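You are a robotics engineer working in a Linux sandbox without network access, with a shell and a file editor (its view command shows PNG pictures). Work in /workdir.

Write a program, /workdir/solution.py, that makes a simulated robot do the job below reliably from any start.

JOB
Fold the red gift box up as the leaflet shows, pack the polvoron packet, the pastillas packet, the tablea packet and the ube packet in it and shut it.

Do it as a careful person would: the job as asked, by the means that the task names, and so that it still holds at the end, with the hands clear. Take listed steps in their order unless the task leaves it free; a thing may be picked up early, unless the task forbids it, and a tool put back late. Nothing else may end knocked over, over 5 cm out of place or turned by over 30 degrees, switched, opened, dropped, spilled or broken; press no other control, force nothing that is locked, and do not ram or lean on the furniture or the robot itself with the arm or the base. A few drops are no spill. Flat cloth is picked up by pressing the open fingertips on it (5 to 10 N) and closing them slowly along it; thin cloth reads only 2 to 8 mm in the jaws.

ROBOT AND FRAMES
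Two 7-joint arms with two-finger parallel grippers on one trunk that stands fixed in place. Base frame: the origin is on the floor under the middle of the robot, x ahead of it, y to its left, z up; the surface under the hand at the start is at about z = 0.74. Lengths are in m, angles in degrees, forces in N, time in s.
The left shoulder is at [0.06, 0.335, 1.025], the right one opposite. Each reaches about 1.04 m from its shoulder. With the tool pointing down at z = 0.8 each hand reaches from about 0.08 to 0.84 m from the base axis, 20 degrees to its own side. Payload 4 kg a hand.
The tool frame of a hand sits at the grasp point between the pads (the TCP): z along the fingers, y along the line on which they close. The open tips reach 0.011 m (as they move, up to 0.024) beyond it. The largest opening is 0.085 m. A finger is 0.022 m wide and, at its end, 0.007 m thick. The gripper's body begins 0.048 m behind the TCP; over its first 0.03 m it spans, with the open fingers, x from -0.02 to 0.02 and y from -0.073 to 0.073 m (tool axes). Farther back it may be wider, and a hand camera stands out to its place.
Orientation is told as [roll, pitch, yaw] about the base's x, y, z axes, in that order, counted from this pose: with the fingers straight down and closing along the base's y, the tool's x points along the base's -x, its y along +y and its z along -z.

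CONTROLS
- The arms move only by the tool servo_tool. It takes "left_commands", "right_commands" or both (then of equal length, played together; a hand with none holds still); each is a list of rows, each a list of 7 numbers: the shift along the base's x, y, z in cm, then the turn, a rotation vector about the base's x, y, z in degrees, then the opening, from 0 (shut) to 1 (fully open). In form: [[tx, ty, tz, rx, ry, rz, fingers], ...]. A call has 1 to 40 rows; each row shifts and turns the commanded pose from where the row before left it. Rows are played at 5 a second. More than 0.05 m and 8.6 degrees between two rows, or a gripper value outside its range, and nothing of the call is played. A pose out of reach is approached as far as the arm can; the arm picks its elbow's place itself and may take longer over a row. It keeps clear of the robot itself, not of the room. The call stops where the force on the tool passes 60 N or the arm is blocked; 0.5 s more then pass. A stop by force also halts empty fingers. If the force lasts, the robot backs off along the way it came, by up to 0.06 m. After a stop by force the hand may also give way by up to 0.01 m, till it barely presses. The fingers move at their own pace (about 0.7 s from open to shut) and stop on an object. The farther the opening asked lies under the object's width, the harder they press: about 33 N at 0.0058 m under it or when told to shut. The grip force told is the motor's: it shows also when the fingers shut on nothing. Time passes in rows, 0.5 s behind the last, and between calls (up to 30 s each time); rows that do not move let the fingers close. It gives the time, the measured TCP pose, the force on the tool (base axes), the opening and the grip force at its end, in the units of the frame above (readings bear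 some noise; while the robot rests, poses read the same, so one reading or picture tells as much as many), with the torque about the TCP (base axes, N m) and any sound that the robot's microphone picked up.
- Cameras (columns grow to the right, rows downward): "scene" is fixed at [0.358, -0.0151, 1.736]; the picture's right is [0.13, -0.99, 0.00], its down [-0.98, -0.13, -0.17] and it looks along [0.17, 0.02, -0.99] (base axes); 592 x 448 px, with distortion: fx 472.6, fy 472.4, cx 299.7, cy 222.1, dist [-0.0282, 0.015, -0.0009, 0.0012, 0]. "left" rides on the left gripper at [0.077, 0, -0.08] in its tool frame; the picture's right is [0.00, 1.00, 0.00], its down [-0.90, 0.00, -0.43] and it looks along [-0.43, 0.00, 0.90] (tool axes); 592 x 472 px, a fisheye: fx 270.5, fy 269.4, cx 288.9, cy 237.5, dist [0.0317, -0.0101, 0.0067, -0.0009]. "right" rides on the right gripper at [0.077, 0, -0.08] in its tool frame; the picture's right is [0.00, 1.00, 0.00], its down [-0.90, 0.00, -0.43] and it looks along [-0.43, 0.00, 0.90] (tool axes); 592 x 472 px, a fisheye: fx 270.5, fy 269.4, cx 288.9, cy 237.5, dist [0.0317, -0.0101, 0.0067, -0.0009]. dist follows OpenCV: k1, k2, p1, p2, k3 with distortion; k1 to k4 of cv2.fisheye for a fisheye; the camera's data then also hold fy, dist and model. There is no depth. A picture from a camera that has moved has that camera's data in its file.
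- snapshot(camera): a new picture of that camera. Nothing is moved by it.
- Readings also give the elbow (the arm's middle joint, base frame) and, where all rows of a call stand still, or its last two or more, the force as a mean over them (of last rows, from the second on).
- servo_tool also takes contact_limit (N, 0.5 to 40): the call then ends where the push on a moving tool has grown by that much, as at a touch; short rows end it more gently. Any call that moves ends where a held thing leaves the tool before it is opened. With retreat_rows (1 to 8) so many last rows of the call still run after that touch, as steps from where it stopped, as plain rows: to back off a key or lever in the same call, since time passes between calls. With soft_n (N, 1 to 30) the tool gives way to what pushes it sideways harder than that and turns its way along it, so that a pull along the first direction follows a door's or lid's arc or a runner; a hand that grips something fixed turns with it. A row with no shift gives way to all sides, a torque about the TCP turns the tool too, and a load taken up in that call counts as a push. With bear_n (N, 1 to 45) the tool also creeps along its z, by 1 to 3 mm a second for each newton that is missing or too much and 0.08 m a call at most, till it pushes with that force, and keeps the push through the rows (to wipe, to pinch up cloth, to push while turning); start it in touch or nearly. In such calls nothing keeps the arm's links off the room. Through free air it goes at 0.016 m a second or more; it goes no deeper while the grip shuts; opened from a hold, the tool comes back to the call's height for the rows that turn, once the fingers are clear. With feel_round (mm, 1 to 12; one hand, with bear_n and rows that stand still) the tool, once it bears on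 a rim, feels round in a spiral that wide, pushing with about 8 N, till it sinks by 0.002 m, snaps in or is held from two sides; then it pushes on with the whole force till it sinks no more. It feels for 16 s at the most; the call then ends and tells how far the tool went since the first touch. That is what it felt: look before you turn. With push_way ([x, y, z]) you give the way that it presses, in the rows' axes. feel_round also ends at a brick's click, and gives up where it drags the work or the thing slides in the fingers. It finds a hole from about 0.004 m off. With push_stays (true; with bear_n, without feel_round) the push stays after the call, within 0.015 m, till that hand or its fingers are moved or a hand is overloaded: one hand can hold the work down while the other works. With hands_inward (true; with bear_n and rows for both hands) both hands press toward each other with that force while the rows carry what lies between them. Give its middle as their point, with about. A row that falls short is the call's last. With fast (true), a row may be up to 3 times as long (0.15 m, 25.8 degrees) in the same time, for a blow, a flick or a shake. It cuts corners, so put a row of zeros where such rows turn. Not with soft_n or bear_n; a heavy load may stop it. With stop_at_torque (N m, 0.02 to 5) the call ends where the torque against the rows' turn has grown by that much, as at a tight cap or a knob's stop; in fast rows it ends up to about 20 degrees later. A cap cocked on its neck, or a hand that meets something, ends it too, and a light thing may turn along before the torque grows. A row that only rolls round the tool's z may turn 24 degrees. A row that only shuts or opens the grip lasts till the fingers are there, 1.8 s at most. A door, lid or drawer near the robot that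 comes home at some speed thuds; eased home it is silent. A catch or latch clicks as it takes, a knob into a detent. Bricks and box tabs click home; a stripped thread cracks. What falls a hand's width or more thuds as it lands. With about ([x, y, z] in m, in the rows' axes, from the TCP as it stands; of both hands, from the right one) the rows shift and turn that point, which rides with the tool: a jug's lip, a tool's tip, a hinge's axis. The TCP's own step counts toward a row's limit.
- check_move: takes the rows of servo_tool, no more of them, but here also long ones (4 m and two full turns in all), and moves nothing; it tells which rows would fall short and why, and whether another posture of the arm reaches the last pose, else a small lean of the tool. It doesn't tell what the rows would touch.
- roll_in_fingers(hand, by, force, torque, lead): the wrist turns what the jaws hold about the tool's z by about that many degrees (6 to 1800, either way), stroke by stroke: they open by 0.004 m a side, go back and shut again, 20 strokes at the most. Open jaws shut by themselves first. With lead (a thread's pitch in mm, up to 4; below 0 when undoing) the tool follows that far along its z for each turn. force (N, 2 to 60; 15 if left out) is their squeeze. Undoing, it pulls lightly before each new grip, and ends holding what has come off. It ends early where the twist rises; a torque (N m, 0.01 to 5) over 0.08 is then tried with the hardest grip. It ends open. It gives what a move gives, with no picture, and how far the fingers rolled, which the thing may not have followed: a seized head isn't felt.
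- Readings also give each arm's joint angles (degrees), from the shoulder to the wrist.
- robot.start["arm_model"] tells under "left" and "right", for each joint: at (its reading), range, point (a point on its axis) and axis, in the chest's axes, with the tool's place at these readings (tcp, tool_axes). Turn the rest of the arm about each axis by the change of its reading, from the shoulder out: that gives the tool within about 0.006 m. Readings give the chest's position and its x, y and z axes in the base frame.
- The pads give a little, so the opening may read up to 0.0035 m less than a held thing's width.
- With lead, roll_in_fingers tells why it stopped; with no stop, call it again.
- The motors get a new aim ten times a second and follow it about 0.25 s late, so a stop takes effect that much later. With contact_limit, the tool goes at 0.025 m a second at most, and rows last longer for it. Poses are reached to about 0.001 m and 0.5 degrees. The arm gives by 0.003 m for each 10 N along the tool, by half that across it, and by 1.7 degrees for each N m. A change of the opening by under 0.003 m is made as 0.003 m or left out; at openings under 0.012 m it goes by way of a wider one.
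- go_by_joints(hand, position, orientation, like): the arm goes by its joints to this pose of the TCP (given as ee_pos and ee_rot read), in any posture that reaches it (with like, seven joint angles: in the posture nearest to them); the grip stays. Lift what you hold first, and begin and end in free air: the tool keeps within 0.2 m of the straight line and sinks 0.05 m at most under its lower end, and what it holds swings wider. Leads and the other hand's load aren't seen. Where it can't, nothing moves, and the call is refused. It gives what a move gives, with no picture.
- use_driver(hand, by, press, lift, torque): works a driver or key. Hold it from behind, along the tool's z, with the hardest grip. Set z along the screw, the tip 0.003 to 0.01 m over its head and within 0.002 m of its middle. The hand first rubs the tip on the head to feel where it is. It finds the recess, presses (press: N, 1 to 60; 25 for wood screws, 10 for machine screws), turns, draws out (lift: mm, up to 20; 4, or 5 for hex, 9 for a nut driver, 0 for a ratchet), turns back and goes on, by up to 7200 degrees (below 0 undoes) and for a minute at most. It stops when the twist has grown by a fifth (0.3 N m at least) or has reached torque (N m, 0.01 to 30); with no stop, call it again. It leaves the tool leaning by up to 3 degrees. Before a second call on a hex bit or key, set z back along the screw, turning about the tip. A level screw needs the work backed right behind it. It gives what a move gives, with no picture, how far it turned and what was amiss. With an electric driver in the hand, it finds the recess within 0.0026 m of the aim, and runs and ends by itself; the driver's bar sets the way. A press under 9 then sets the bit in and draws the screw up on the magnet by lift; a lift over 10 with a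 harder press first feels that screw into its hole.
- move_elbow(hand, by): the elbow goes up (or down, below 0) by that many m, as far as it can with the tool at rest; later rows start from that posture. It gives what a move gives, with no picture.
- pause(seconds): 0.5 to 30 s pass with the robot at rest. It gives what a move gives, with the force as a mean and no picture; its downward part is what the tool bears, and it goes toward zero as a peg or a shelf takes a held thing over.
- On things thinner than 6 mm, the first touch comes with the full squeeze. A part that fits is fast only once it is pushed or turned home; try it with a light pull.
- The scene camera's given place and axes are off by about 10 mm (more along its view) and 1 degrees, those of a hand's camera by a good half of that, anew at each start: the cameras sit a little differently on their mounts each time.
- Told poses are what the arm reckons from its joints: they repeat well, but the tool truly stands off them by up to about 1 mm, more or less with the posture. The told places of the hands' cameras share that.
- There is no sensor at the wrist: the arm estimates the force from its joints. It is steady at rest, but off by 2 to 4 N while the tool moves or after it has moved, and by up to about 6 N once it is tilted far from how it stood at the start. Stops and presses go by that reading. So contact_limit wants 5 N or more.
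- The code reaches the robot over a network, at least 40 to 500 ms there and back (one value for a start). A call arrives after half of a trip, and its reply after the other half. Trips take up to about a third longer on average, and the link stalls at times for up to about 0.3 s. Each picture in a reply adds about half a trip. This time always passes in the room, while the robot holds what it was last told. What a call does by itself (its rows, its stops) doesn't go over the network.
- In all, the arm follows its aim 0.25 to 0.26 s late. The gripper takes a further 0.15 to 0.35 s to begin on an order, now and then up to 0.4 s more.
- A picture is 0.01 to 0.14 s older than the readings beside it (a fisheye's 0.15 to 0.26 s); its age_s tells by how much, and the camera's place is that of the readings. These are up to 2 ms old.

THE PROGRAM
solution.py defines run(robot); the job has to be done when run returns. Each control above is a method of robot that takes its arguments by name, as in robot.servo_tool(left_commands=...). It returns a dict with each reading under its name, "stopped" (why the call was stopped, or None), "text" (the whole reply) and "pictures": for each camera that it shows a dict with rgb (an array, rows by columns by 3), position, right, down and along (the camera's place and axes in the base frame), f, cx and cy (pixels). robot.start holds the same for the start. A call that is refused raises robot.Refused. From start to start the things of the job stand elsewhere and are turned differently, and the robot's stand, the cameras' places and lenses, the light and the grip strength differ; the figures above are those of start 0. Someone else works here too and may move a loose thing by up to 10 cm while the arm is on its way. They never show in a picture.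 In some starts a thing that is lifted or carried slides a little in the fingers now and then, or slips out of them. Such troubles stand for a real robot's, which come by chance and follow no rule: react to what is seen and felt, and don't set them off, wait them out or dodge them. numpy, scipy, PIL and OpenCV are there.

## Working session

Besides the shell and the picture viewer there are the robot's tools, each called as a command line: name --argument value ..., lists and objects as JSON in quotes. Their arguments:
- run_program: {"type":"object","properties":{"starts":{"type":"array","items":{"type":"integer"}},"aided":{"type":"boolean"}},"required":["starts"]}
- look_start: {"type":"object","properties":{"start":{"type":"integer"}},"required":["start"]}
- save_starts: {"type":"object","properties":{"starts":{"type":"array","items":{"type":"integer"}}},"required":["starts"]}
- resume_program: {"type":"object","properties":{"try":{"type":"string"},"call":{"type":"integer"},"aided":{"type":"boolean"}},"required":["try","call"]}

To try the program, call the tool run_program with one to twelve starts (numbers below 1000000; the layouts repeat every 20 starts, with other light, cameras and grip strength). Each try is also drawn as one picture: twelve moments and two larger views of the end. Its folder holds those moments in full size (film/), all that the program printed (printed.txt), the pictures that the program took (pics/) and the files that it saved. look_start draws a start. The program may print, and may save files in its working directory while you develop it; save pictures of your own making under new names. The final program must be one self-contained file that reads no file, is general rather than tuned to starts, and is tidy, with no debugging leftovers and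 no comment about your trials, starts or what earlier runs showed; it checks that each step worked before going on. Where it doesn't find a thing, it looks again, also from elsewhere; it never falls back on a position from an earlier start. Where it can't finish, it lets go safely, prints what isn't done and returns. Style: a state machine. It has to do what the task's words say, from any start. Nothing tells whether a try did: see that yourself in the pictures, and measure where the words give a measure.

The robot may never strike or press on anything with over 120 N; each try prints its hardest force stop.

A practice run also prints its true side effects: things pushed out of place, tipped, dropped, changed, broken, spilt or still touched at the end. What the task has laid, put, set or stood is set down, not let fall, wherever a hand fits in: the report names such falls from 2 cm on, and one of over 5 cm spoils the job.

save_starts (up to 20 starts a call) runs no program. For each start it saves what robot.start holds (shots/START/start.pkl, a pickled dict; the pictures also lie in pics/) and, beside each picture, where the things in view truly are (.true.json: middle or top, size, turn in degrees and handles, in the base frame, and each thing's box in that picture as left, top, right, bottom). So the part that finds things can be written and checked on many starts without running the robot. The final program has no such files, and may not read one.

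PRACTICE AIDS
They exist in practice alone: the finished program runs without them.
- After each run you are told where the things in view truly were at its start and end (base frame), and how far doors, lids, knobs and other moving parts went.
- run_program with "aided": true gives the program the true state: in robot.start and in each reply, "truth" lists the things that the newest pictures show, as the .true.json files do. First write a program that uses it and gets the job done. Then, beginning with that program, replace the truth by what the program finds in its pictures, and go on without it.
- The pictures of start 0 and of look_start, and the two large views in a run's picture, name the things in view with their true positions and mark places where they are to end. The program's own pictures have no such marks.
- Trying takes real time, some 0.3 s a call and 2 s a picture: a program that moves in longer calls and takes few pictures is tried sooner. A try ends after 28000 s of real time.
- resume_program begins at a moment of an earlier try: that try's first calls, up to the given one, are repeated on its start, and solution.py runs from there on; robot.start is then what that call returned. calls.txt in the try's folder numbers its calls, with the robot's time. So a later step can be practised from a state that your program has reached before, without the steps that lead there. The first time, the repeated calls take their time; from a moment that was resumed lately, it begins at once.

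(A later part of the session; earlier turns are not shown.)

```bash
cd /workdir && cat src/1_geometry.py src/4_steps.py
```

```text
"""Fold the red gift box, pack the four packets in it and shut it.

Lengths are in mm, angles in degrees. Motions are written in the box's frame: u to its
right, v to its back (where the lid is), z up from the table. The hand on the +u side is
called "work" and the other one "hold"; mirroring the frame swaps the two.
"""
import re
from collections import Counter, namedtuple
from contextlib import suppress
from itertools import chain

import cv2
import numpy as np
from scipy import ndimage
from scipy.spatial.transform import Rotation

# ------------------------------------------------------------------------------ geometry

U, V, UP = np.eye(3)
HANDS = ("left", "right")
ROLES = ("work", "hold")
SIDE_SIGN = {"left": -1, "right": 1}
OPEN = 85
TABLE_HEIGHT = 740
CARD = 3


def sin(angle):
    return np.sin(np.radians(angle))


def cos(angle):
    return np.cos(np.radians(angle))


def unit(vector):
    return np.asarray(vector, float) / np.linalg.norm(vector)


def rot(axis, angle):
    return cv2.Rodrigues(unit(axis) * np.radians(angle))[0]


def turn_between(start, end):
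    """Rotation vector, in degrees, that takes one set of axes to another."""
    return Rotation.from_matrix(end @ start.T).as_rotvec(degrees=True)


def rectangle(u0, u1, v0, v1):
    return [(u0, v0), (u1, v0), (u1, v1), (u0, v1)]


def along_outline(corners, spacing):
    """Points round a polygon, at most `spacing` apart."""
    corners = np.array(corners, float)
    return np.vstack([np.linspace(a, b, int(np.linalg.norm(b - a) / spacing) + 1, endpoint=False)
                      for a, b in zip(corners, np.roll(corners, -1, axis=0))])


# A panel of the flat blank: the panel it hangs on, a point of its crease, the direction in
# which it leaves the crease, and its outline.
Panel = namedtuple("Panel", "parent crease outward outline")


def make_panels():
    panels = {
        "base": Panel(None, None, None, rectangle(-93.2, 93.2, -59, 59)),
        "front": Panel("base", (0, -59), (0, -1), rectangle(-90, 90, -121.3, -59)),
        "back": Panel("base", (0, 59), (0, 1), rectangle(-90, 90, 59, 121.9)),
        "lid": Panel("back", (0, 121.9), (0, 1), rectangle(-83, 83, 121.9, 236.6)),
        "tuck": Panel("lid", (0, 236.6), (0, 1), [(-79, 236.6), (79, 236.6), (79, 275), (73, 289),
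                                                  (59, 295), (-59, 295), (-73, 289), (-79, 275)]),
    }
    ear = np.array([(90, 61.5), (144.5, 61.5), (144.5, 105), (120, 119), (90, 119)])
    wing = [(81.7, 124), (90, 124), (104, 130), (119, 145), (137, 173), (137, 213), (85, 231), (81.7, 231)]
    for side, sign in SIDE_SIGN.items():
        for name, parent, crease, outline in (
                ("front ear", "front", 90, ear * (1, -1)),
                ("back ear", "back", 90, ear),
                ("wall", "base", 93.2, rectangle(93.2, 156.2, -60.5, 60.5)),
                ("rim", f"{side} wall", 156.2, rectangle(156.2, 163.1, -56.3, 56.3)),
                ("lining", f"{side} rim", 163.1, [(163.1, -56.3), (223.5, -54), (223.5, 54), (163.1, 56.3)]),
                ("wing", "lid", 81.7, wing)):
            panels[f"{side} {name}"] = Panel(parent, (sign * crease, 0), (sign, 0), np.array(outline) * (sign, 1))
    return panels


PANELS = make_panels()


def panel_frames(angles):
    """For each panel, the rotation and shift that take it from the flat blank to its place."""
    frames = {"base": (np.eye(3), UP * CARD / 2)}
    for name, panel in PANELS.items():
        if panel.parent:
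            axes, shift = frames[panel.parent]
            fold = rot((panel.outward[1], -panel.outward[0], 0), angles.get(name, 0))
            crease = np.array([*panel.crease, 0.0])
            frames[name] = axes @ fold, shift + axes @ (crease - fold @ crease)
    return frames


def box_frame(box):
    """Axes and origin of the box's frame in the robot's base frame; yaw 0 faces the robot."""
    return rot(UP, box["yaw"] - 90), np.array([box["x"], box["y"], box["z"]])


class Pose(namedtuple("Pose", "tcp axes opening")):
    """Place of the grasp point, tool axes (as columns) and opening of a hand."""

    def opened(self, opening):
        return self._replace(opening=opening)

    def shifted(self, *by):
        return self._replace(tcp=self.tcp + by)

    def backed(self, by):
        return self._replace(tcp=self.tcp - self.axes[:, 2] * by)

    def turned(self, point, axis, angle):
        turn = rot(axis, angle)
        return Pose(turn @ (self.tcp - point) + point, turn @ self.axes, self.opening)

    def mirrored(self):
        flip = np.diag([-1.0, 1, 1])
        return Pose(flip @ self.tcp, flip @ self.axes @ np.diag([1.0, -1, 1]), self.opening)


def upright(yaw=0, lean=0, towards=U):
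    """Axes of a hand that points down, its camera in front at yaw 0, and then leans over."""
    down = np.array([[0, -1, 0], [-1, 0, 0], [0, 0, -1.0]])
    return rot(np.cross(UP, towards), lean) @ rot(UP, yaw) @ down


def standing(direction, camera):
    """Axes of a hand that stands in `direction` from its tips, its camera towards `camera`."""
    z = -unit(direction)
    x = unit(camera - z * (z @ camera))
    return np.array([x, np.cross(z, x), z]).T


def tip_length(opening):
    """How far the fingertips reach beyond the grasp point: they swing on an arc."""
    return np.sqrt(57.5 ** 2 - (37 - (OPEN - opening) / 2) ** 2) - 33


def tips_at(point, axes, opening=0, offset=(0, 0, 0), foremost=None):
    """Pose that has the middle of the fingertips, moved by `offset` in tool axes, at a point.

    With `foremost`, the tips' leading corner in that direction comes level with the point.
    """
    point = np.array(point, float) - axes @ offset
    if foremost is not None:
        x, y, _ = np.abs(axes.T @ foremost)
        point -= foremost * (11 * x + (opening / 2 + 7) * y)
    return Pose(point - axes[:, 2] * tip_length(opening), axes, opening)


def finger_at(point, axes, opening, which, depth=3.5):
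    """Pose that has the tip of the finger lying in the direction `which` at a point."""
    return tips_at(point, axes, opening, (0, (opening / 2 + depth) * np.sign(axes[:, 1] @ which), 0))


# --------------------------------------------------------------------------------- steps
# A crease keeps a good half of the angle that it has been bent by, so every panel is bent
# well past the angle at which it is to stay. Steps begin and end with the hands near PARK.

PARK = tips_at((200, 0, 170), upright(-90, 40), OPEN)
FRONT_CREASE = np.array([0, -59, CARD / 2])


def on_panel(angles, name, u, v, above=0):
    """Place of the blank's point (u, v) and axes of its panel, with the creases at `angles`."""
    axes, shift = panel_frames(angles)[name]
    return shift + axes @ (u, v, above), axes


def under_front(angle, radius):
    """Shut fingertips on the outer face of the front wall, `radius` from its crease."""
    point = on_panel({"front": angle}, "front", 25, -59 - radius, -CARD / 2)[0]
    return tips_at(point, upright(0, np.interp(angle, (44, 100), (0, 28)), (0.3, -1, 0)), 0, (-11, 0, 0))


BASE_FROM_BEHIND = tips_at((10, 10, CARD), upright(0, 28, V), OPEN, foremost=-UP)


def reach_for_front(hands):
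    hands.go(hold=[BASE_FROM_BEHIND.shifted(-20, 0, 80)], work=[under_front(0, 71).shifted(0, 0, 80)], free=True)


def peel_front(hands):
    """Push on the front edge and raise it by friction, so that it stays a little off the table."""
    for _ in range(3):
        hands.go(work=[under_front(0, 71).shifted(0, 0, 10)], free=True)
        hands.go(work=[under_front(0, 69).shifted(0, 0, -1.5)], step=5)
        hands.go(work=[under_front(0, 49).shifted(0, 0, -1.5)], step=3)
        hands.go(work=[under_front(angle, 49).shifted(0, 0, 5 * sin(angle)) for angle in range(1, 31)])
        raised = hands.is_held_back("work", V, 5)
        hands.go(work=[under_front(28, 72), under_front(12, 73), under_front(0, 72)], step=8)
        if raised:
            return
    raise Setback("the front edge slips off the fingertip")


def fold_front(hands):
    """Hold the base down, peel the front edge up with a fingertip and push the wall over."""
    hands.press("hold", BASE_FROM_BEHIND, 30, sideways=(0, 4))
    peel_front(hands)
    hands.go(work=[under_front(0, 53)], step=4)
    hands.go(work=[under_front(angle, np.interp(angle, (4, 44), (53, 48)))
                   for angle in (*range(4, 45, 4), *range(50, 137, 6))])
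    hands.go(work=[under_front(angle, 50) for angle in range(124, 50, -12)]
             + [under_front(50, 56), under_front(50, 56).shifted(0, -10, 70)])
    hands.go(hold=[BASE_FROM_BEHIND.shifted(0, 0, 15), BASE_FROM_BEHIND.shifted(-30, 0, 110)])


def front_grip(angle, lean):
    """Pinch on the front wall, left of its thumb notch."""
    return tips_at((-32, -59, 28), upright(90, lean, -U)).turned(FRONT_CREASE, U, 90 - angle)


def above_front(angle, lean):
    return front_grip(angle, lean).shifted(0, (angle - 90) / 2, 55).opened(50)


def take_front(hands, angle, lean):
    grip = front_grip(angle, lean)
    hands.go(hold=[above_front(angle, lean).shifted(-20, 0, 30), above_front(angle, lean)], free=True)
    hands.go(hold=[grip.opened(50)], step=12)
    hands.go(hold=[grip.opened(10), grip, grip, grip])
    hands.expect_width("hold", 1.5, 7, "the front wall is not in the fingers")


def leave_front(hands, angle, lean):
    grip = front_grip(angle, lean).opened(50)
    hands.go(hold=[grip, grip, grip, above_front(angle, lean), above_front(angle, lean).shifted(-20, 0, 30)])


def slide_box(hands, box, goal):
    """Take the box by its front wall and slide it to another place on the table."""
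    take_front(hands, box["front"], 0)
    hands.face(goal, hands.side)
    hands.go(hold=[front_grip(box["front"], 0)], step=10, turn=3)
    leave_front(hands, box["front"], 0)


def rolled(pose, share):
    """A pose that rides with the blank while its work side is tipped up."""
    return pose.turned(np.array([-120, 0, 0]), V, -14 * share).shifted(0, 0, 5 * share)


def back_ear_grip(wall, ear=None):
    """Pinch on the back ear; bending the ear keeps the hand clear of the table and the lid."""
    ear = np.interp(wall, (15, 60, 110, 165), (36, 15, -5, -42)) if ear is None else ear
    point, axes = on_panel({"back": wall, "right back ear": ear}, "right back ear", 108, 96)
    return tips_at(point, standing(axes @ (cos(25), sin(25), 0), axes[:, 1]))


BASE_OVER_FRONT = tips_at((-10, -25, CARD), upright(0, 25, -V), OPEN, foremost=-UP)


def fold_back(hands, box):
    """Tip the blank to get hold of a back ear, then hold the base down and swing the wall over."""
    front = box["front"] - 4
    grip, ear = front_grip(front, 0), rolled(back_ear_grip(0, 18), 1)
    take_front(hands, box["front"], 0)
    hands.go(hold=[rolled(grip, share) for share in (0, 0.3, 0.6, 1)])
    hands.go(work=[ear.backed(70).shifted(0, 0, 30).opened(55), ear.backed(60).opened(55)], free=True)
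    hands.go(work=[ear.opened(55)], step=15)
    hands.go(work=[ear.opened(10), ear, ear, ear])
    hands.expect_width("work", 1.5, 7, "the back ear is not in the fingers")
    shares = (0.75, 0.5, 0.25, 0)
    hands.go(hold=[rolled(grip, share) for share in shares],
             work=[rolled(back_ear_grip(14 * (1 - share), 36 - 18 * share), share) for share in shares])
    leave_front(hands, front, 0)
    hands.go(hold=[BASE_OVER_FRONT.shifted(0, -15, 100), BASE_OVER_FRONT.shifted(0, 0, 65)])
    hands.press("hold", BASE_OVER_FRONT, 32)
    hands.go(work=[back_ear_grip(angle) for angle in range(20, 141, 5)])
    for top in (144, 148, 152):
        hands.go(work=[back_ear_grip(top)])
        if np.linalg.norm(hands.force("work")) > 20:
            break
    hands.go(work=[back_ear_grip(angle) for angle in np.linspace(top - 7, 86, 9)])
    ear = back_ear_grip(86).opened(50)
    hands.go(work=[ear, ear, ear, ear.backed(70)])
    hands.go(hold=[BASE_OVER_FRONT.shifted(0, 0, 15), BASE_OVER_FRONT.shifted(0, -15, 100)])


def behind_ear(wall, wall_angle, angle, gap=0):
    """Shut fingertips on the outer face of an ear."""
    name = f"right {wall} ear"
    point, axes = on_panel({wall: wall_angle, name: angle}, name, 130, 79 if wall == "back" else -89, -CARD / 2 - gap)
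    angles, u, v = {"back": ((20, 90, 170), (0.7, 0.4, 0.2), (0.05, -0.1, -0.35)),
                    "front": ((0, 90, 170), (0.25, 0.3, 0.25), (-0.2, 0, 0.2))}[wall]
    direction = (np.interp(angle, angles, u), np.interp(angle, angles, v), 1)
    return tips_at(point, standing(direction, -V), foremost=axes[:, 2])


def fold_ear(hands, wall, wall_angle):
    """Push an ear in as far as it goes, so that it stays about square to its wall."""
    first = -18 if wall == "back" else -5
    start = behind_ear(wall, wall_angle, first, 12)
    near = start.shifted(60, 0, 25) if wall == "back" else start.shifted(20, -10, 60)
    hands.go(work=[near.shifted(30, 0, 60), near], free=True)
    hands.go(work=[start], step=25)
    hands.go(work=[behind_ear(wall, wall_angle, angle) for angle in np.linspace(first, 166, 18)])
    end = behind_ear(wall, wall_angle, 75, 5)
    hands.go(work=[behind_ear(wall, wall_angle, angle) for angle in np.linspace(154, 75, 7)] + [end, end.backed(70)])


def hold_front_upright(hands, box):
    take_front(hands, box["front"], 18)
    hands.go(hold=[front_grip(angle, 18) for angle in np.linspace(box["front"], 90, 5)])


def fold_ears(hands, box, walls=("back", "front")):
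    hold_front_upright(hands, box)
    for wall in walls:
        fold_ear(hands, wall, box["back"] if wall == "back" else 90)
    hands.go(hold=[front_grip(angle, 18) for angle in np.linspace(90, box["front"], 5)])
    leave_front(hands, box["front"], 18)


def ears_grip(share, u=-90):
    """Pinch on the tips of both ears; lowering it (share 1) draws the back wall upright."""
    return tips_at((u, 17 - 13 * share, 33 - 22 * share), upright(180, 40 - 25 * share, -V))


def take_ears(hands, box):
    """Hold the front and back walls upright by their ears on the hold side."""
    hands.face(box, -hands.side)
    hold_front_upright(hands, box)
    wide, grip = ears_grip(0, -94).mirrored().opened(40), ears_grip(0, -91).mirrored()
    hands.go(work=[wide.shifted(20, 0, 90), wide.shifted(0, 0, 60)], step=25, free=True)
    hands.go(work=[wide], step=20)
    hands.go(work=[grip.opened(12), grip, grip, grip])
    hands.expect_width("work", 1.5, 9, "the pair of ears is not in the fingers")
    hands.go(work=[ears_grip(share).mirrored() for share in (0.25, 0.5, 0.75, 1)], step=4)
    low = ears_grip(1).shifted(0, 0, -3.5)
    low = low.shifted(0, 0, hands.force_down("work", low.mirrored(), 48) + 2.5)
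    hands.go(work=[low.mirrored()], step=4)
    leave_front(hands, 90, 18)
    hands.face(box, -hands.side)
    return low


WALL_GRIP = tips_at((-89.8, -12, 40), upright(0, 8, -V), 10).opened(0)


def take_wall(hands):
    """Pinch the finished side wall on the hold side."""
    hands.go(hold=[WALL_GRIP.shifted(-30, -15, 100).opened(40), WALL_GRIP.backed(50).opened(40)], free=True)
    hands.go(hold=[WALL_GRIP.opened(40)], step=15)
    hands.go(hold=[WALL_GRIP.opened(14), WALL_GRIP, WALL_GRIP, WALL_GRIP])
    hands.expect_width("hold", 6, 15, "the side wall is not in the fingers")
    return WALL_GRIP


def let_go(hands, grip):
    grip = grip.opened(40)
    hands.go(hold=[grip, grip, grip, grip.shifted(0, -5, 40), grip.shifted(-20, -15, 90)])


def inner_finger(u, z, opening, lean):
    return finger_at((u, 0, z), upright(0, lean), opening, -U)


# u, z, opening and lean that lift the side flap, curl it over the ears and take it astride.
SIDE_UP = [(186, 55, 0, 42), (160, 84, 35, 35), (128, 100, 65, 28), (92, 104, 75, 22)]
SIDE_OVER = [(66, 96, 75, 15), (54, 75, 72, 12), (49, 58, 55, 8)]
SIDE_AGAIN = [(80, 90, OPEN, 42), (52, 94, OPEN, 36), (25, 88, OPEN, 25), (49, 58, 55, 8)]
SIDE_DOWN = [(53, 42, 42, 3), (61, 24, 31, 0), (62, 7, 30, 0)]


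def get_under_side(hands, grip):
    """Tip the box to get a finger under a flat side flap."""
    def tipped(angle):
        return grip.turned(np.array([-93, 0, 0]), V, -angle).shifted(0, 0, angle / 3)

    hands.go(hold=[tipped(angle) for angle in (3, 6, 9, 11)])
    hands.go(work=[inner_finger(245, 110, 0, 42)], free=True)
    hands.go(work=[inner_finger(240, 36, 0, 42), inner_finger(203, 27, 0, 42)], step=12)
    hands.go(hold=[tipped(angle) for angle in (9, 6, 3, 0, 0)])


def curl_side(hands):
    """Raise the side flap that lies on the finger, and roll it over the ears."""
    hands.go(work=[inner_finger(*key) for key in SIDE_UP], step=8)
    hands.go(work=[inner_finger(*key) for key in SIDE_OVER], step=6)


def gather_side(hands):
    """Take a flap that is curled already between the open fingers."""
    hands.go(work=[inner_finger(120, 210, OPEN, 36), inner_finger(100, 130, OPEN, 42)], free=True)
    hands.go(work=[inner_finger(*key) for key in SIDE_AGAIN], step=6)


def seat_tabs(hands):
    """Squeeze the lining against its wall, work its tabs into the slots and press them home."""
    if hands.go(work=[inner_finger(*key) for key in SIDE_DOWN], step=5, touch=25):
        raise Setback("a finger came down on something")
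    hands.expect_width("work", 0, 48, "the side flap is jammed")
    for opening, z in ((24, 8), (20, 9), (16, 9), (12, 9), (7, 9)):
        hands.go(work=[inner_finger(min(91.5 - opening, 83), z, opening, 0)] * 3)
    hands.expect_width("work", 7.5, 20, "the side flap is not in the fingers")
    squeeze = hands.aim("work")
    hands.go(work=[squeeze.shifted(0, 0, -16)] * 18 + [squeeze], step=4)
    rim = tips_at((89, 0, 66), upright())
    hands.go(work=[squeeze.opened(36)] * 3 + [tips_at((90, 0, 85), upright(), 36)] + [rim.shifted(0, 0, 24)] * 3,
             free=True)
    hands.go(work=[rim.shifted(0, 0, 6)])
    hands.go(work=[rim.shifted(0, 0, -11)], step=3)
    hands.go(work=[rim.shifted(0, 0, 10), rim.shifted(10, -10, 60)])


def fold_side(hands, grip, curled):
    """Fold a side flap in and lock it; tell if its tabs have clicked."""
    clicks = hands.clicks
    for take_side in (gather_side if curled else curl_side, gather_side, gather_side):
        take_side(hands)
        seat_tabs(hands)
        if hands.clicks > clicks:
            break
    let_go(hands, grip)
    return hands.clicks > clicks


def tuck_grip(box, angle):
    point, axes = on_panel({**box, "tuck": angle}, "tuck", 54, 264)
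    return tips_at(point, standing(axes @ (cos(28), sin(28), 0), axes[:, 1]))


def crease_tuck(hands, box):
    """Pinch the tuck flap from the side and bend it forward."""
    grip = tuck_grip(box, box["tuck"])
    hands.go(work=[grip.backed(100).opened(45), grip.backed(60).opened(45)], free=True)
    hands.go(work=[grip.opened(45)], step=20)
    hands.go(work=[grip.opened(10), grip, grip, grip])
    hands.expect_width("work", 1.5, 7, "the tuck flap is not in the fingers")
    hands.go(work=[tuck_grip(box, angle) for angle in (*np.linspace(box["tuck"], 119, 18), *np.linspace(112, 60, 8))])
    grip = tuck_grip(box, 60).opened(40)
    hands.go(work=[grip, grip, grip, grip.backed(70)])


def at_wing(box, u, above, opening, swing):
    point, axes = on_panel(box, "lid", u, 160, above)
    direction = axes @ (cos(swing) * cos(15), sin(15), -sin(swing) * cos(15))
    return finger_at(point, standing(direction, axes[:, 1]), opening, axes[:, 2])


# u, height over the lid, opening and swing of the finger that sweeps a wing onto the lid.
WING_SWEEP = [(116, -20, 32, 22), (114, -4, 32, 22), (111, 14, 32, 20), (101, 27, 32, 15), (85, 33, 32, 8),
              (68, 33, 32, 2), (54, 32, 32, 0), (48, 22, 21, 0), (47, 10, 8, 0)]


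def crease_wing(hands, box):
    """Sweep a wing in and squeeze it flat on the lid; it springs back to a right angle."""
    start = at_wing(box, 150, -22, 32, 22)
    hands.go(work=[start.shifted(60, 0, 40), start], free=True)
    hands.go(work=[at_wing(box, *key) for key in WING_SWEEP + WING_SWEEP[-1:] * 3], step=6)
    back_out = [WING_SWEEP[i] for i in (7, 6, 6, 5, 4)] + [(150, 33, 32, 8)]
    hands.go(work=[at_wing(box, *key) for key in back_out], step=10)


RIM_PRESS = tips_at((-88, 0, 66), upright(90, 88, -U), 60, foremost=-UP)
LID_U = -20


def behind_lid(lid, down, lean, opening):
    """The rear fingertip on the lid, `down` from the tuck flap's crease."""
    point = on_panel({"back": 90, "lid": lid}, "lid", LID_U, 236.6 - down, -CARD / 2)[0]
    return finger_at(point, upright(-90, lean, V), opening, V, depth=0)


def astride(lid, tuck, down, out):
    """One fingertip on the lid and one on the tuck flap, so far from the crease between them."""
    angles = {"back": 90, "lid": lid, "tuck": tuck}
    rear = on_panel(angles, "lid", LID_U, 236.6 - down, -CARD / 2)[0]
    front = on_panel(angles, "tuck", LID_U, 236.6 + out, -CARD / 2)[0]
    span = front - rear
    return tips_at((rear + front) / 2, upright(-90, np.degrees(np.arctan2(span[2], -span[1])), V),
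                   np.linalg.norm(span))


TUCK_IN = [(46, 59, 20, 40), (47, 70, 24, 40), (50, 82, 28, 40), (53, 94, 33, 39), (56, 104, 38, 38),
           (58, 112, 42, 37), (62, 114, 44, 35), (66, 113, 46, 32), (70, 110, 48, 29), (74, 106, 50, 25),
           (78, 101, 50, 20)]


def shut_lid(hands, box):
    """Bring the lid down while the front finger steers the tuck flap in behind the front wall."""
    hands.go(hold=[RIM_PRESS.backed(60).shifted(0, 0, 55)])
    hands.press("hold", RIM_PRESS, 20, give=0.6)
    first = min(box["back"] + box["lid"] - 90, 46)
    start, *pushes = [behind_lid(lid, np.interp(lid, (-19, 0), (15, 20)), np.interp(lid, (-19, 46), (10, 25)), OPEN)
                      for lid in np.linspace(first, 46, 8)]
    start = start.shifted(0, 12, 0)
    hands.go(work=[start.shifted(150, -20, 100), start.shifted(0, 0, 80)], free=True)
    hands.go(work=[start], step=15)
    hands.go(work=pushes, step=10)
    hands.go(work=[pushes[-1].opened(opening) for opening in (70, 58, 58)])
    for key in TUCK_IN:
        hands.go(work=[astride(*key)] * 2, step=5)
    hands.go(work=[behind_lid(79, 50, -5, 60)] + [behind_lid(lid, 50, 0, 80) for lid in (80, 85, 90, 95)], step=4)
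    hands.go(work=[behind_lid(95, 50, 0, 80).shifted(0, 0, up) for up in (12, 80)], step=10)
    hands.go(hold=[RIM_PRESS.shifted(0, 0, 15), RIM_PRESS.backed(50).shifted(0, 0, 50)])
```

```bash
cd /workdir && cat src/5_packets.py src/6_job.py
```

```text
# The packets go in side by side. The gripper's knuckles keep it away from the walls, so the
# first two are let down in the middle, lying across, and are then pushed to the back; the
# other two go lengthwise in front of them. Each has its u, the hand's yaw and its last v.
BERTHS = {"polvoron": (-35, -90, 34), "pastillas": (35, -90, 36), "tablea": (-27, 0, -15), "ube": (27, 0, -16)}
GRIP_HEIGHT = 9
OVER_WALL = 88  # leaves room for a packet that has slid down in the fingers


def place_in(box, packet):
    axes, origin = box_frame(box)
    return (box_frame(packet)[1] - origin) @ axes


def room_for_hand(box, packet):
    """How far to the side of the box's middle a packet must lie for a hand to clear wall and lid."""
    if place_in(box, packet)[1] > 20:
        return 235
    return 135 + 50 * abs(sin(packet["yaw"] - box["yaw"]))


def holding(packet, place, yaw, lean):
    """Pinch across a packet whose underside has its middle at a place."""
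    axes = upright(yaw, lean, rot(UP, yaw) @ V)
    return tips_at(place + UP * GRIP_HEIGHT, axes, packet["size"][1]).opened(0)


def packet_grip(hands, box, packet, lean):
    """Pinch on a packet where it lies, with the camera on the side towards the box."""
    turn = (packet["yaw"] - box["yaw"] + 90) % 180 - 90
    return holding(packet, place_in(box, packet) * (hands.side, 1, 1), hands.side * turn - 90, lean)


def hover(hands, grip):
    """Go round the lid to a place from which the camera sees what a pinch is to take."""
    above = grip.shifted(0, 0, 90).opened(OPEN)
    beside = above.shifted(0, min(0, -above.tcp[1]), 30)
    hands.go(work=[beside, above, above, above], free=True)


def pick_up(hands, packet, grip):
    width = packet["size"][1]
    hands.go(work=[grip.shifted(0, 0, 35).opened(width + 24)], free=True)
    if hands.go(work=[grip.opened(width + 24)], touch=8):
        raise Setback("a finger came down on something")
    hands.go(work=[grip.opened(width + 8), grip, grip, grip])
    hands.expect_width("work", width - 5, width + 3, "the packet is not in the fingers")


def stow(hands, name, packet, grip, lean):
    """Carry a packet round the lid and over the side wall, and set it down on the floor."""
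    u, yaw, v = BERTHS[name]
    u, width = u * hands.side, packet["size"][1]
    first_v = 0 if v > 0 else v - 4

    def at(*place):
        return holding(packet, np.array(place, float), yaw, lean)

    outside = grip.tcp[0]
    way = [grip.shifted(0, 0, OVER_WALL)]
    if outside > 170:
        way = [grip.shifted(0, 0, 40), grip.shifted(0, -10 - grip.tcp[1], 40), at(170, -10, 40), at(145, -10, OVER_WALL)]
    hands.go(work=way + [at(u, first_v, OVER_WALL)], step=25, free=True)
    hands.expect_width("work", width - 5, width + 3, "the packet is not in the fingers")
    stopped = hands.go(work=[at(u, first_v, CARD + 3), at(u, min(v, 0), CARD + 2), at(u, min(v, 0), CARD - 1)], touch=8)
    height = hands.aim("work").tcp[2] - at(0, 0, CARD).tcp[2]
    if stopped and height > 35:
        hands.go(work=[at(u, first_v, OVER_WALL), *way[::-1]], step=25)
        hands.go(work=[grip], touch=8)
        raise Setback("the way into the box is blocked")
    loose = hands.aim("work").opened(width + 7)
    hands.go(work=[loose] * 4 + [loose.shifted(0, 0, 30)], step=15)
    if v > 0 and height < 17:
        push_back(hands, u, -width / 2, v - width / 2)
    hands.go(work=[hands.aim("work").shifted(0, 0, 90)])


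def push_back(hands, u, start, end):
    """Push a packet whose front face is at v = `start` along the floor with the fingers' sides."""
    def behind(v, z):
        return tips_at((u, v - 11, z), upright(), 20)

    hands.go(work=[behind(start - 4, 60), behind(start - 4, 32)], free=True)
    if hands.go(work=[behind(start - 4, CARD + 6)], touch=8):
        raise Setback("a finger came down on something")
    hands.go(work=[behind(end, CARD + 6), behind(end, CARD + 6), behind(end - 5, CARD + 6)], step=6)


# ------------------------------------------------------------------------- state machine

HIGH = tips_at((220, -20, 300), upright(-90, 30), OPEN)
SURVEY = [PARK,
          tips_at((170, 60, 180), upright(-35), OPEN),
          tips_at((170, 40, 210), upright(-90), OPEN),
          tips_at((170, -10, 170), upright(-170, 15), OPEN)]
OTHER_LOOKOUTS = [tips_at((230, 40, 260), upright(-90, 25), OPEN), tips_at((190, -60, 240), upright(-60, 20), OPEN)]
PACKET_LOOKOUTS = [tips_at((260, -10, 220), upright(-90), OPEN), tips_at((300, -70, 200), upright(-40), OPEN),
                   tips_at((90, -40, 200), upright(-90, 15), OPEN), tips_at((250, 30, 300), upright(-130), OPEN)]
LEVEL_WITH_LID = tips_at((190, 0, 55), upright(-90, 70), OPEN)
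MAX_TRIES = 4


class Stuck(Exception):
    """The job cannot be finished."""


def square(box):
    """A frame at the box's place that faces the robot however the box is turned."""
    return {**box, "yaw": 0}


def distance(one, other):
    return np.hypot(one["x"] - other["x"], one["y"] - other["y"])


class Job:
    """Each state judges the last look, does one thing if it must, and names the next state."""

    def __init__(self, robot):
        self.robot = robot
        self.hands = Hands(robot)
        self.box = {**dict.fromkeys([*PANELS, *MOUNT], 0), "x": 450, "y": 0, "z": TABLE_HEIGHT, "yaw": 0}
        self.clearance = None
        self.tries = Counter()
        self.latched, self.packed, self.views = [], [], []
        self.state = "survey"

    def run(self):
        while self.state != "done":
            try:
                self.state = getattr(self, self.state)()
            except Setback as setback:
                print(f"{self.state}: {setback}")
                self.recover()

    def attempt(self, what):
        self.tries[what] += 1
        if self.tries[what] > MAX_TRIES:
            raise Stuck(f"could not {what}")

    # ---- looking

    def view(self, hand):
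        return View(hand, self.robot.snapshot(camera=hand)["pictures"][hand])

    def views_from(self, pose):
        self.go_to(pose)
        return [self.view(hand) for hand in HANDS]

    def go_to(self, pose):
        """Take the hands to a lookout, one on each side of the box."""
        hands = self.hands
        hands.face(square(self.box), 1)
        self.unwind([role for role in ROLES if hands.wrist_flipped(role)])
        with suppress(Setback):
            hands.go(hold=[pose.mirrored()] * 3, work=[pose] * 3, free=True)

    def unwind(self, roles):
        for role in roles:
            self.hands.unwind(role, HIGH if role == "work" else HIGH.mirrored())

    def loose_creases(self):
        creases = ["lid", "tuck", "left wing", "right wing"]
        if not self.latched:
            creases = ["front", "back"] + creases
        for side in HANDS:
            if side not in self.latched:
                creases += [f"{side} {part}" for part in ("wall", "lining", "front ear", "back ear")]
        return creases

    def look(self, *also, **expected):
        """Measure the box's place and creases, from other lookouts too if the fit is poor."""
        guess = {**self.box, **expected}
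        views = [view for lookout in also for view in self.views_from(lookout)]
        for lookout in (PARK, *OTHER_LOOKOUTS):
            views += self.views_from(lookout)
            fit, wrong = fit_box(views, guess, self.loose_creases())
            if wrong < 0.12:
                self.box, self.views = fit, views
                return
        raise Stuck("the box is not to be made out")

    def confirm(self, **expected):
        """See, without moving the hands, that the box is where it was and has these angles."""
        guess = {**self.box, **expected}
        seen = fit_box([self.view(hand) for hand in HANDS], guess, list(expected))[0]
        if distance(seen, guess) > 7 or abs(seen["yaw"] - guess["yaw"]) > 3:
            self.box.update((name, seen[name]) for name in ("x", "y", "yaw"))
            raise Setback("the box is not where it was")
        if any(seen[name] < angle - 14 for name, angle in expected.items()):
            raise Setback("a wall has sprung back")

    def locate(self, name):
        """Find a packet in the last look, or else from other lookouts."""
        for views in chain([self.views], map(self.views_from, PACKET_LOOKOUTS)):
            packet = find_packet(views, self.box, name)
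            if packet:
                return packet
        raise Stuck(f"the {name} packet is not to be found")

    def recover(self):
        self.let_go()
        self.look()

    def let_go(self):
        """Loosen both hands and draw them back."""
        hands = self.hands
        hands.settle(*HANDS)
        for role in ROLES:
            loose = hands.aim(role).opened(min(OPEN, hands.width(role) + 25))
            try:
                hands.go(**{role: [loose] * 4 + [loose.backed(30).shifted(0, 0, 10), loose.backed(70).shifted(0, 0, 50)]},
                         step=12, free=True)
            except Setback:
                hands.settle(*HANDS)

    # ---- making room to reach

    def reaches(self, steps, box, side):
        for step in steps:
            rehearsal = Rehearsal(self.hands)
            rehearsal.face(box, side)
            step(rehearsal, box)
            if not rehearsal.in_reach():
                return False
        return True

    def arrange(self, steps, wishes):
        """Find a place (x, y, yaw) and a side from which the steps are in reach; slide the box there."""
        options = ((free_place(self.clearance, self.box, {"x": x, "y": y, "yaw": yaw + turn * side}), side)
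                   for turn in (0, -12, 12, -24, 24) for x, y, yaw, side in wishes)
        first = next(options)
        goal, side = next((option for option in chain([first], options) if self.reaches(steps, *option)), first)
        near = distance(goal, self.box) < 25 and abs(goal["yaw"] - self.box["yaw"]) < 4
        if not (near and self.reaches(steps, self.box, side)):
            self.slide(goal)
        self.hands.face(self.box, side)

    def slide(self, goal):
        def step(hands, box):
            slide_box(hands, box, goal)

        step(self.hands_for([step]), self.box)
        self.box = goal
        self.look()

    def hands_for(self, steps):
        """The hands, in the roles in which they reach these steps where the box is."""
        sides = (1, -1) if self.box["y"] < 0 else (-1, 1)
        self.hands.face(self.box, next((side for side in sides if self.reaches(steps, self.box, side)), sides[0]))
        return self.hands

    # ---- states

    def survey(self):
        """Find the flat blank, and from several views of it how the cameras really sit."""
        self.attempt("find the flat box")
        self.hands.face(square(self.box), 1)
        self.unwind(ROLES)
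        found = find_blank(self.views_from(OTHER_LOOKOUTS[1 - self.tries["find the flat box"] % 2]), self.box)
        if found is None:
            return "survey"
        self.box = found
        views = [view for pose in SURVEY[::-1] for view in self.views_from(pose)]
        silhouettes = [view.box for view in views]
        fit = search(box_shape, silhouettes, found, {"x": 16, "y": 16, "yaw": 6})
        for _ in range(2):
            fit = refine(box_shape, silhouettes, fit, {"x": 30, "y": 30, "z": 0.5, "yaw": 10, **MOUNT})[0]
        if max(mismatch(box_shape, [silhouette], fit) for silhouette in silhouettes) > 0.08:
            return "survey"
        self.box, self.clearance = fit, map_clearance(views, fit)
        return "front"

    def front(self):
        if self.box["front"] > 52:
            return "back"
        self.attempt("fold the front wall")
        hands = self.hands_for([lambda hands, box: (reach_for_front(hands), fold_front(hands))])
        reach_for_front(hands)
        self.confirm()
        fold_front(hands)
        self.look(front=66)
        return "front"

    def back(self):
        if self.box["back"] > 55:
            return "ears"
        self.attempt("fold the back wall")
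        first = 1 if self.box["y"] < 0 else -1
        self.arrange([fold_back], [(450, y * side, yaw * side, side) for side in (first, -first)
                                   for y, yaw in ((-30, 0), (-90, 0), (-30, -10), (-30, 12))])
        fold_back(self.hands, self.box)
        self.look(back=77, lid=-19)
        return "back"

    def ears(self):
        out = {side: [wall for wall in ("back", "front") if self.box[f"{side} {wall} ear"] < 60] for side in HANDS}
        sides = sorted((side for side in HANDS if out[side]), key=lambda side: SIDE_SIGN[side] * self.box["y"])
        if not sides:
            return "sides"
        side = sides[0]
        self.attempt(f"fold the {side} ears")
        self.arrange([fold_ears], [(x, 0, 0, SIDE_SIGN[side]) for x in (490, 515, 540)])
        fold_ears(self.hands, self.box, out[side])
        self.look(**{f"{side} {wall} ear": 82 for wall in out[side]})
        return "ears"

    def sides(self):
        sides = sorted((side for side in HANDS if side not in self.latched),
                       key=lambda side: (self.box[f"{side} wall"] < 30, SIDE_SIGN[side] * self.box["y"]))
        if not sides:
            return "pack"
        side = sides[0]
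        self.attempt(f"lock the {side} side")

        curled = self.box[f"{side} wall"] > 30

        def get_ready(hands, box):
            grip = take_wall(hands) if self.latched else take_ears(hands, box)
            if not curled:
                get_under_side(hands, grip)
            return grip

        self.arrange([lambda hands, box: fold_side(hands, get_ready(hands, box), curled)],
                     [(x, 0, 0, SIDE_SIGN[side]) for x in (490, 515, 540)])
        grip = get_ready(self.hands, self.box)
        if not curled:
            self.confirm(front=90, back=90, **{f"{side} wall": 10})
        if fold_side(self.hands, grip, curled):
            self.latched.append(side)
            parts = ("wall", "rim", "lining", "front ear", "back ear")
            self.look(front=90, back=90, **{f"{side} {part}": 90 for part in parts})
        else:
            self.look(**{f"{side} {part}": 55 for part in ("wall", "rim", "lining")})
        return "sides"

    def pack(self):
        name = next((name for name in PACKETS if name not in self.packed), None)
        if name is None:
            return "flaps"
        hands, box, packet = self.hands, self.box, self.locate(name)
        u, v, _ = place_in(box, packet)
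        if abs(u) < 80 and abs(v) < 55:
            self.packed.append(name)
            return "pack"
        self.attempt(f"pack the {name} packet")
        side = 1 if u > 0 else -1
        lacking = room_for_hand(box, packet) - abs(u)
        if lacking > 0:
            self.slide({**box, "y": box["y"] + side * (lacking + 15)})
            return "pack"

        def rehearse(lean):
            def step(hands, box):
                grip = packet_grip(hands, box, packet, lean)
                hover(hands, grip)
                pick_up(hands, packet, grip)
                stow(hands, name, packet, grip, lean)
            return self.reaches([step], box, side)

        self.go_to(PARK)
        lean = next(filter(rehearse, (0, -20, 12)), 0)
        hands.face(box, side)
        hover(hands, packet_grip(hands, box, packet, lean).shifted(0, -70 * (1 - self.tries[f"pack the {name} packet"] % 2), 0))
        packet = find_packet([self.view(hands.hand("work"))], box, name)
        if packet is None or np.linalg.norm(place_in(box, packet)[:2] - (u, v)) > 25:
            raise Setback(f"the {name} packet is not where it was")
        grip = packet_grip(hands, box, packet, lean)
        pick_up(hands, packet, grip)
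        stow(hands, name, packet, grip, lean)
        self.look()
        return "pack"

    def flaps(self):
        sides = [side for side in HANDS[::-1] if self.box[f"{side} wing"] < 72]
        tuck = self.box["tuck"] < 40
        if not sides and not tuck:
            return "shut"
        side = sides[0] if sides else "right"
        self.attempt(f"crease the flaps from the {side}")

        def step(hands, box):
            grip = take_wall(hands)
            if tuck:
                crease_tuck(hands, box)
            if sides:
                crease_wing(hands, box)
            let_go(hands, grip)

        self.arrange([step], [(x, 0, 0, SIDE_SIGN[side]) for x in (475, 455, 495)])
        step(self.hands, self.box)
        self.look(**{"tuck": 59, f"{side} wing": 90})
        return "flaps"

    def shut(self):
        if self.box["lid"] > 87:
            return "done"
        self.attempt("shut the lid")
        if self.box["lid"] < 0:
            self.arrange([shut_lid], [(475, 0, 0, 1), (440, 0, 0, 1), (440, 0, 0, -1)])
        shut_lid(self.hands_for([shut_lid]), self.box)
        self.go_to(PARK)
        self.look(LEVEL_WITH_LID, lid=91, tuck=89)
        return "shut"


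def run(robot):
    job = Job(robot)
    try:
        job.run()
    except (Stuck, robot.Refused) as trouble:
        job.let_go()
        print(f"Not finished: {trouble}; stopped at the step '{job.state}'.")
    else:
        print("The box is folded, packed and shut.")
```

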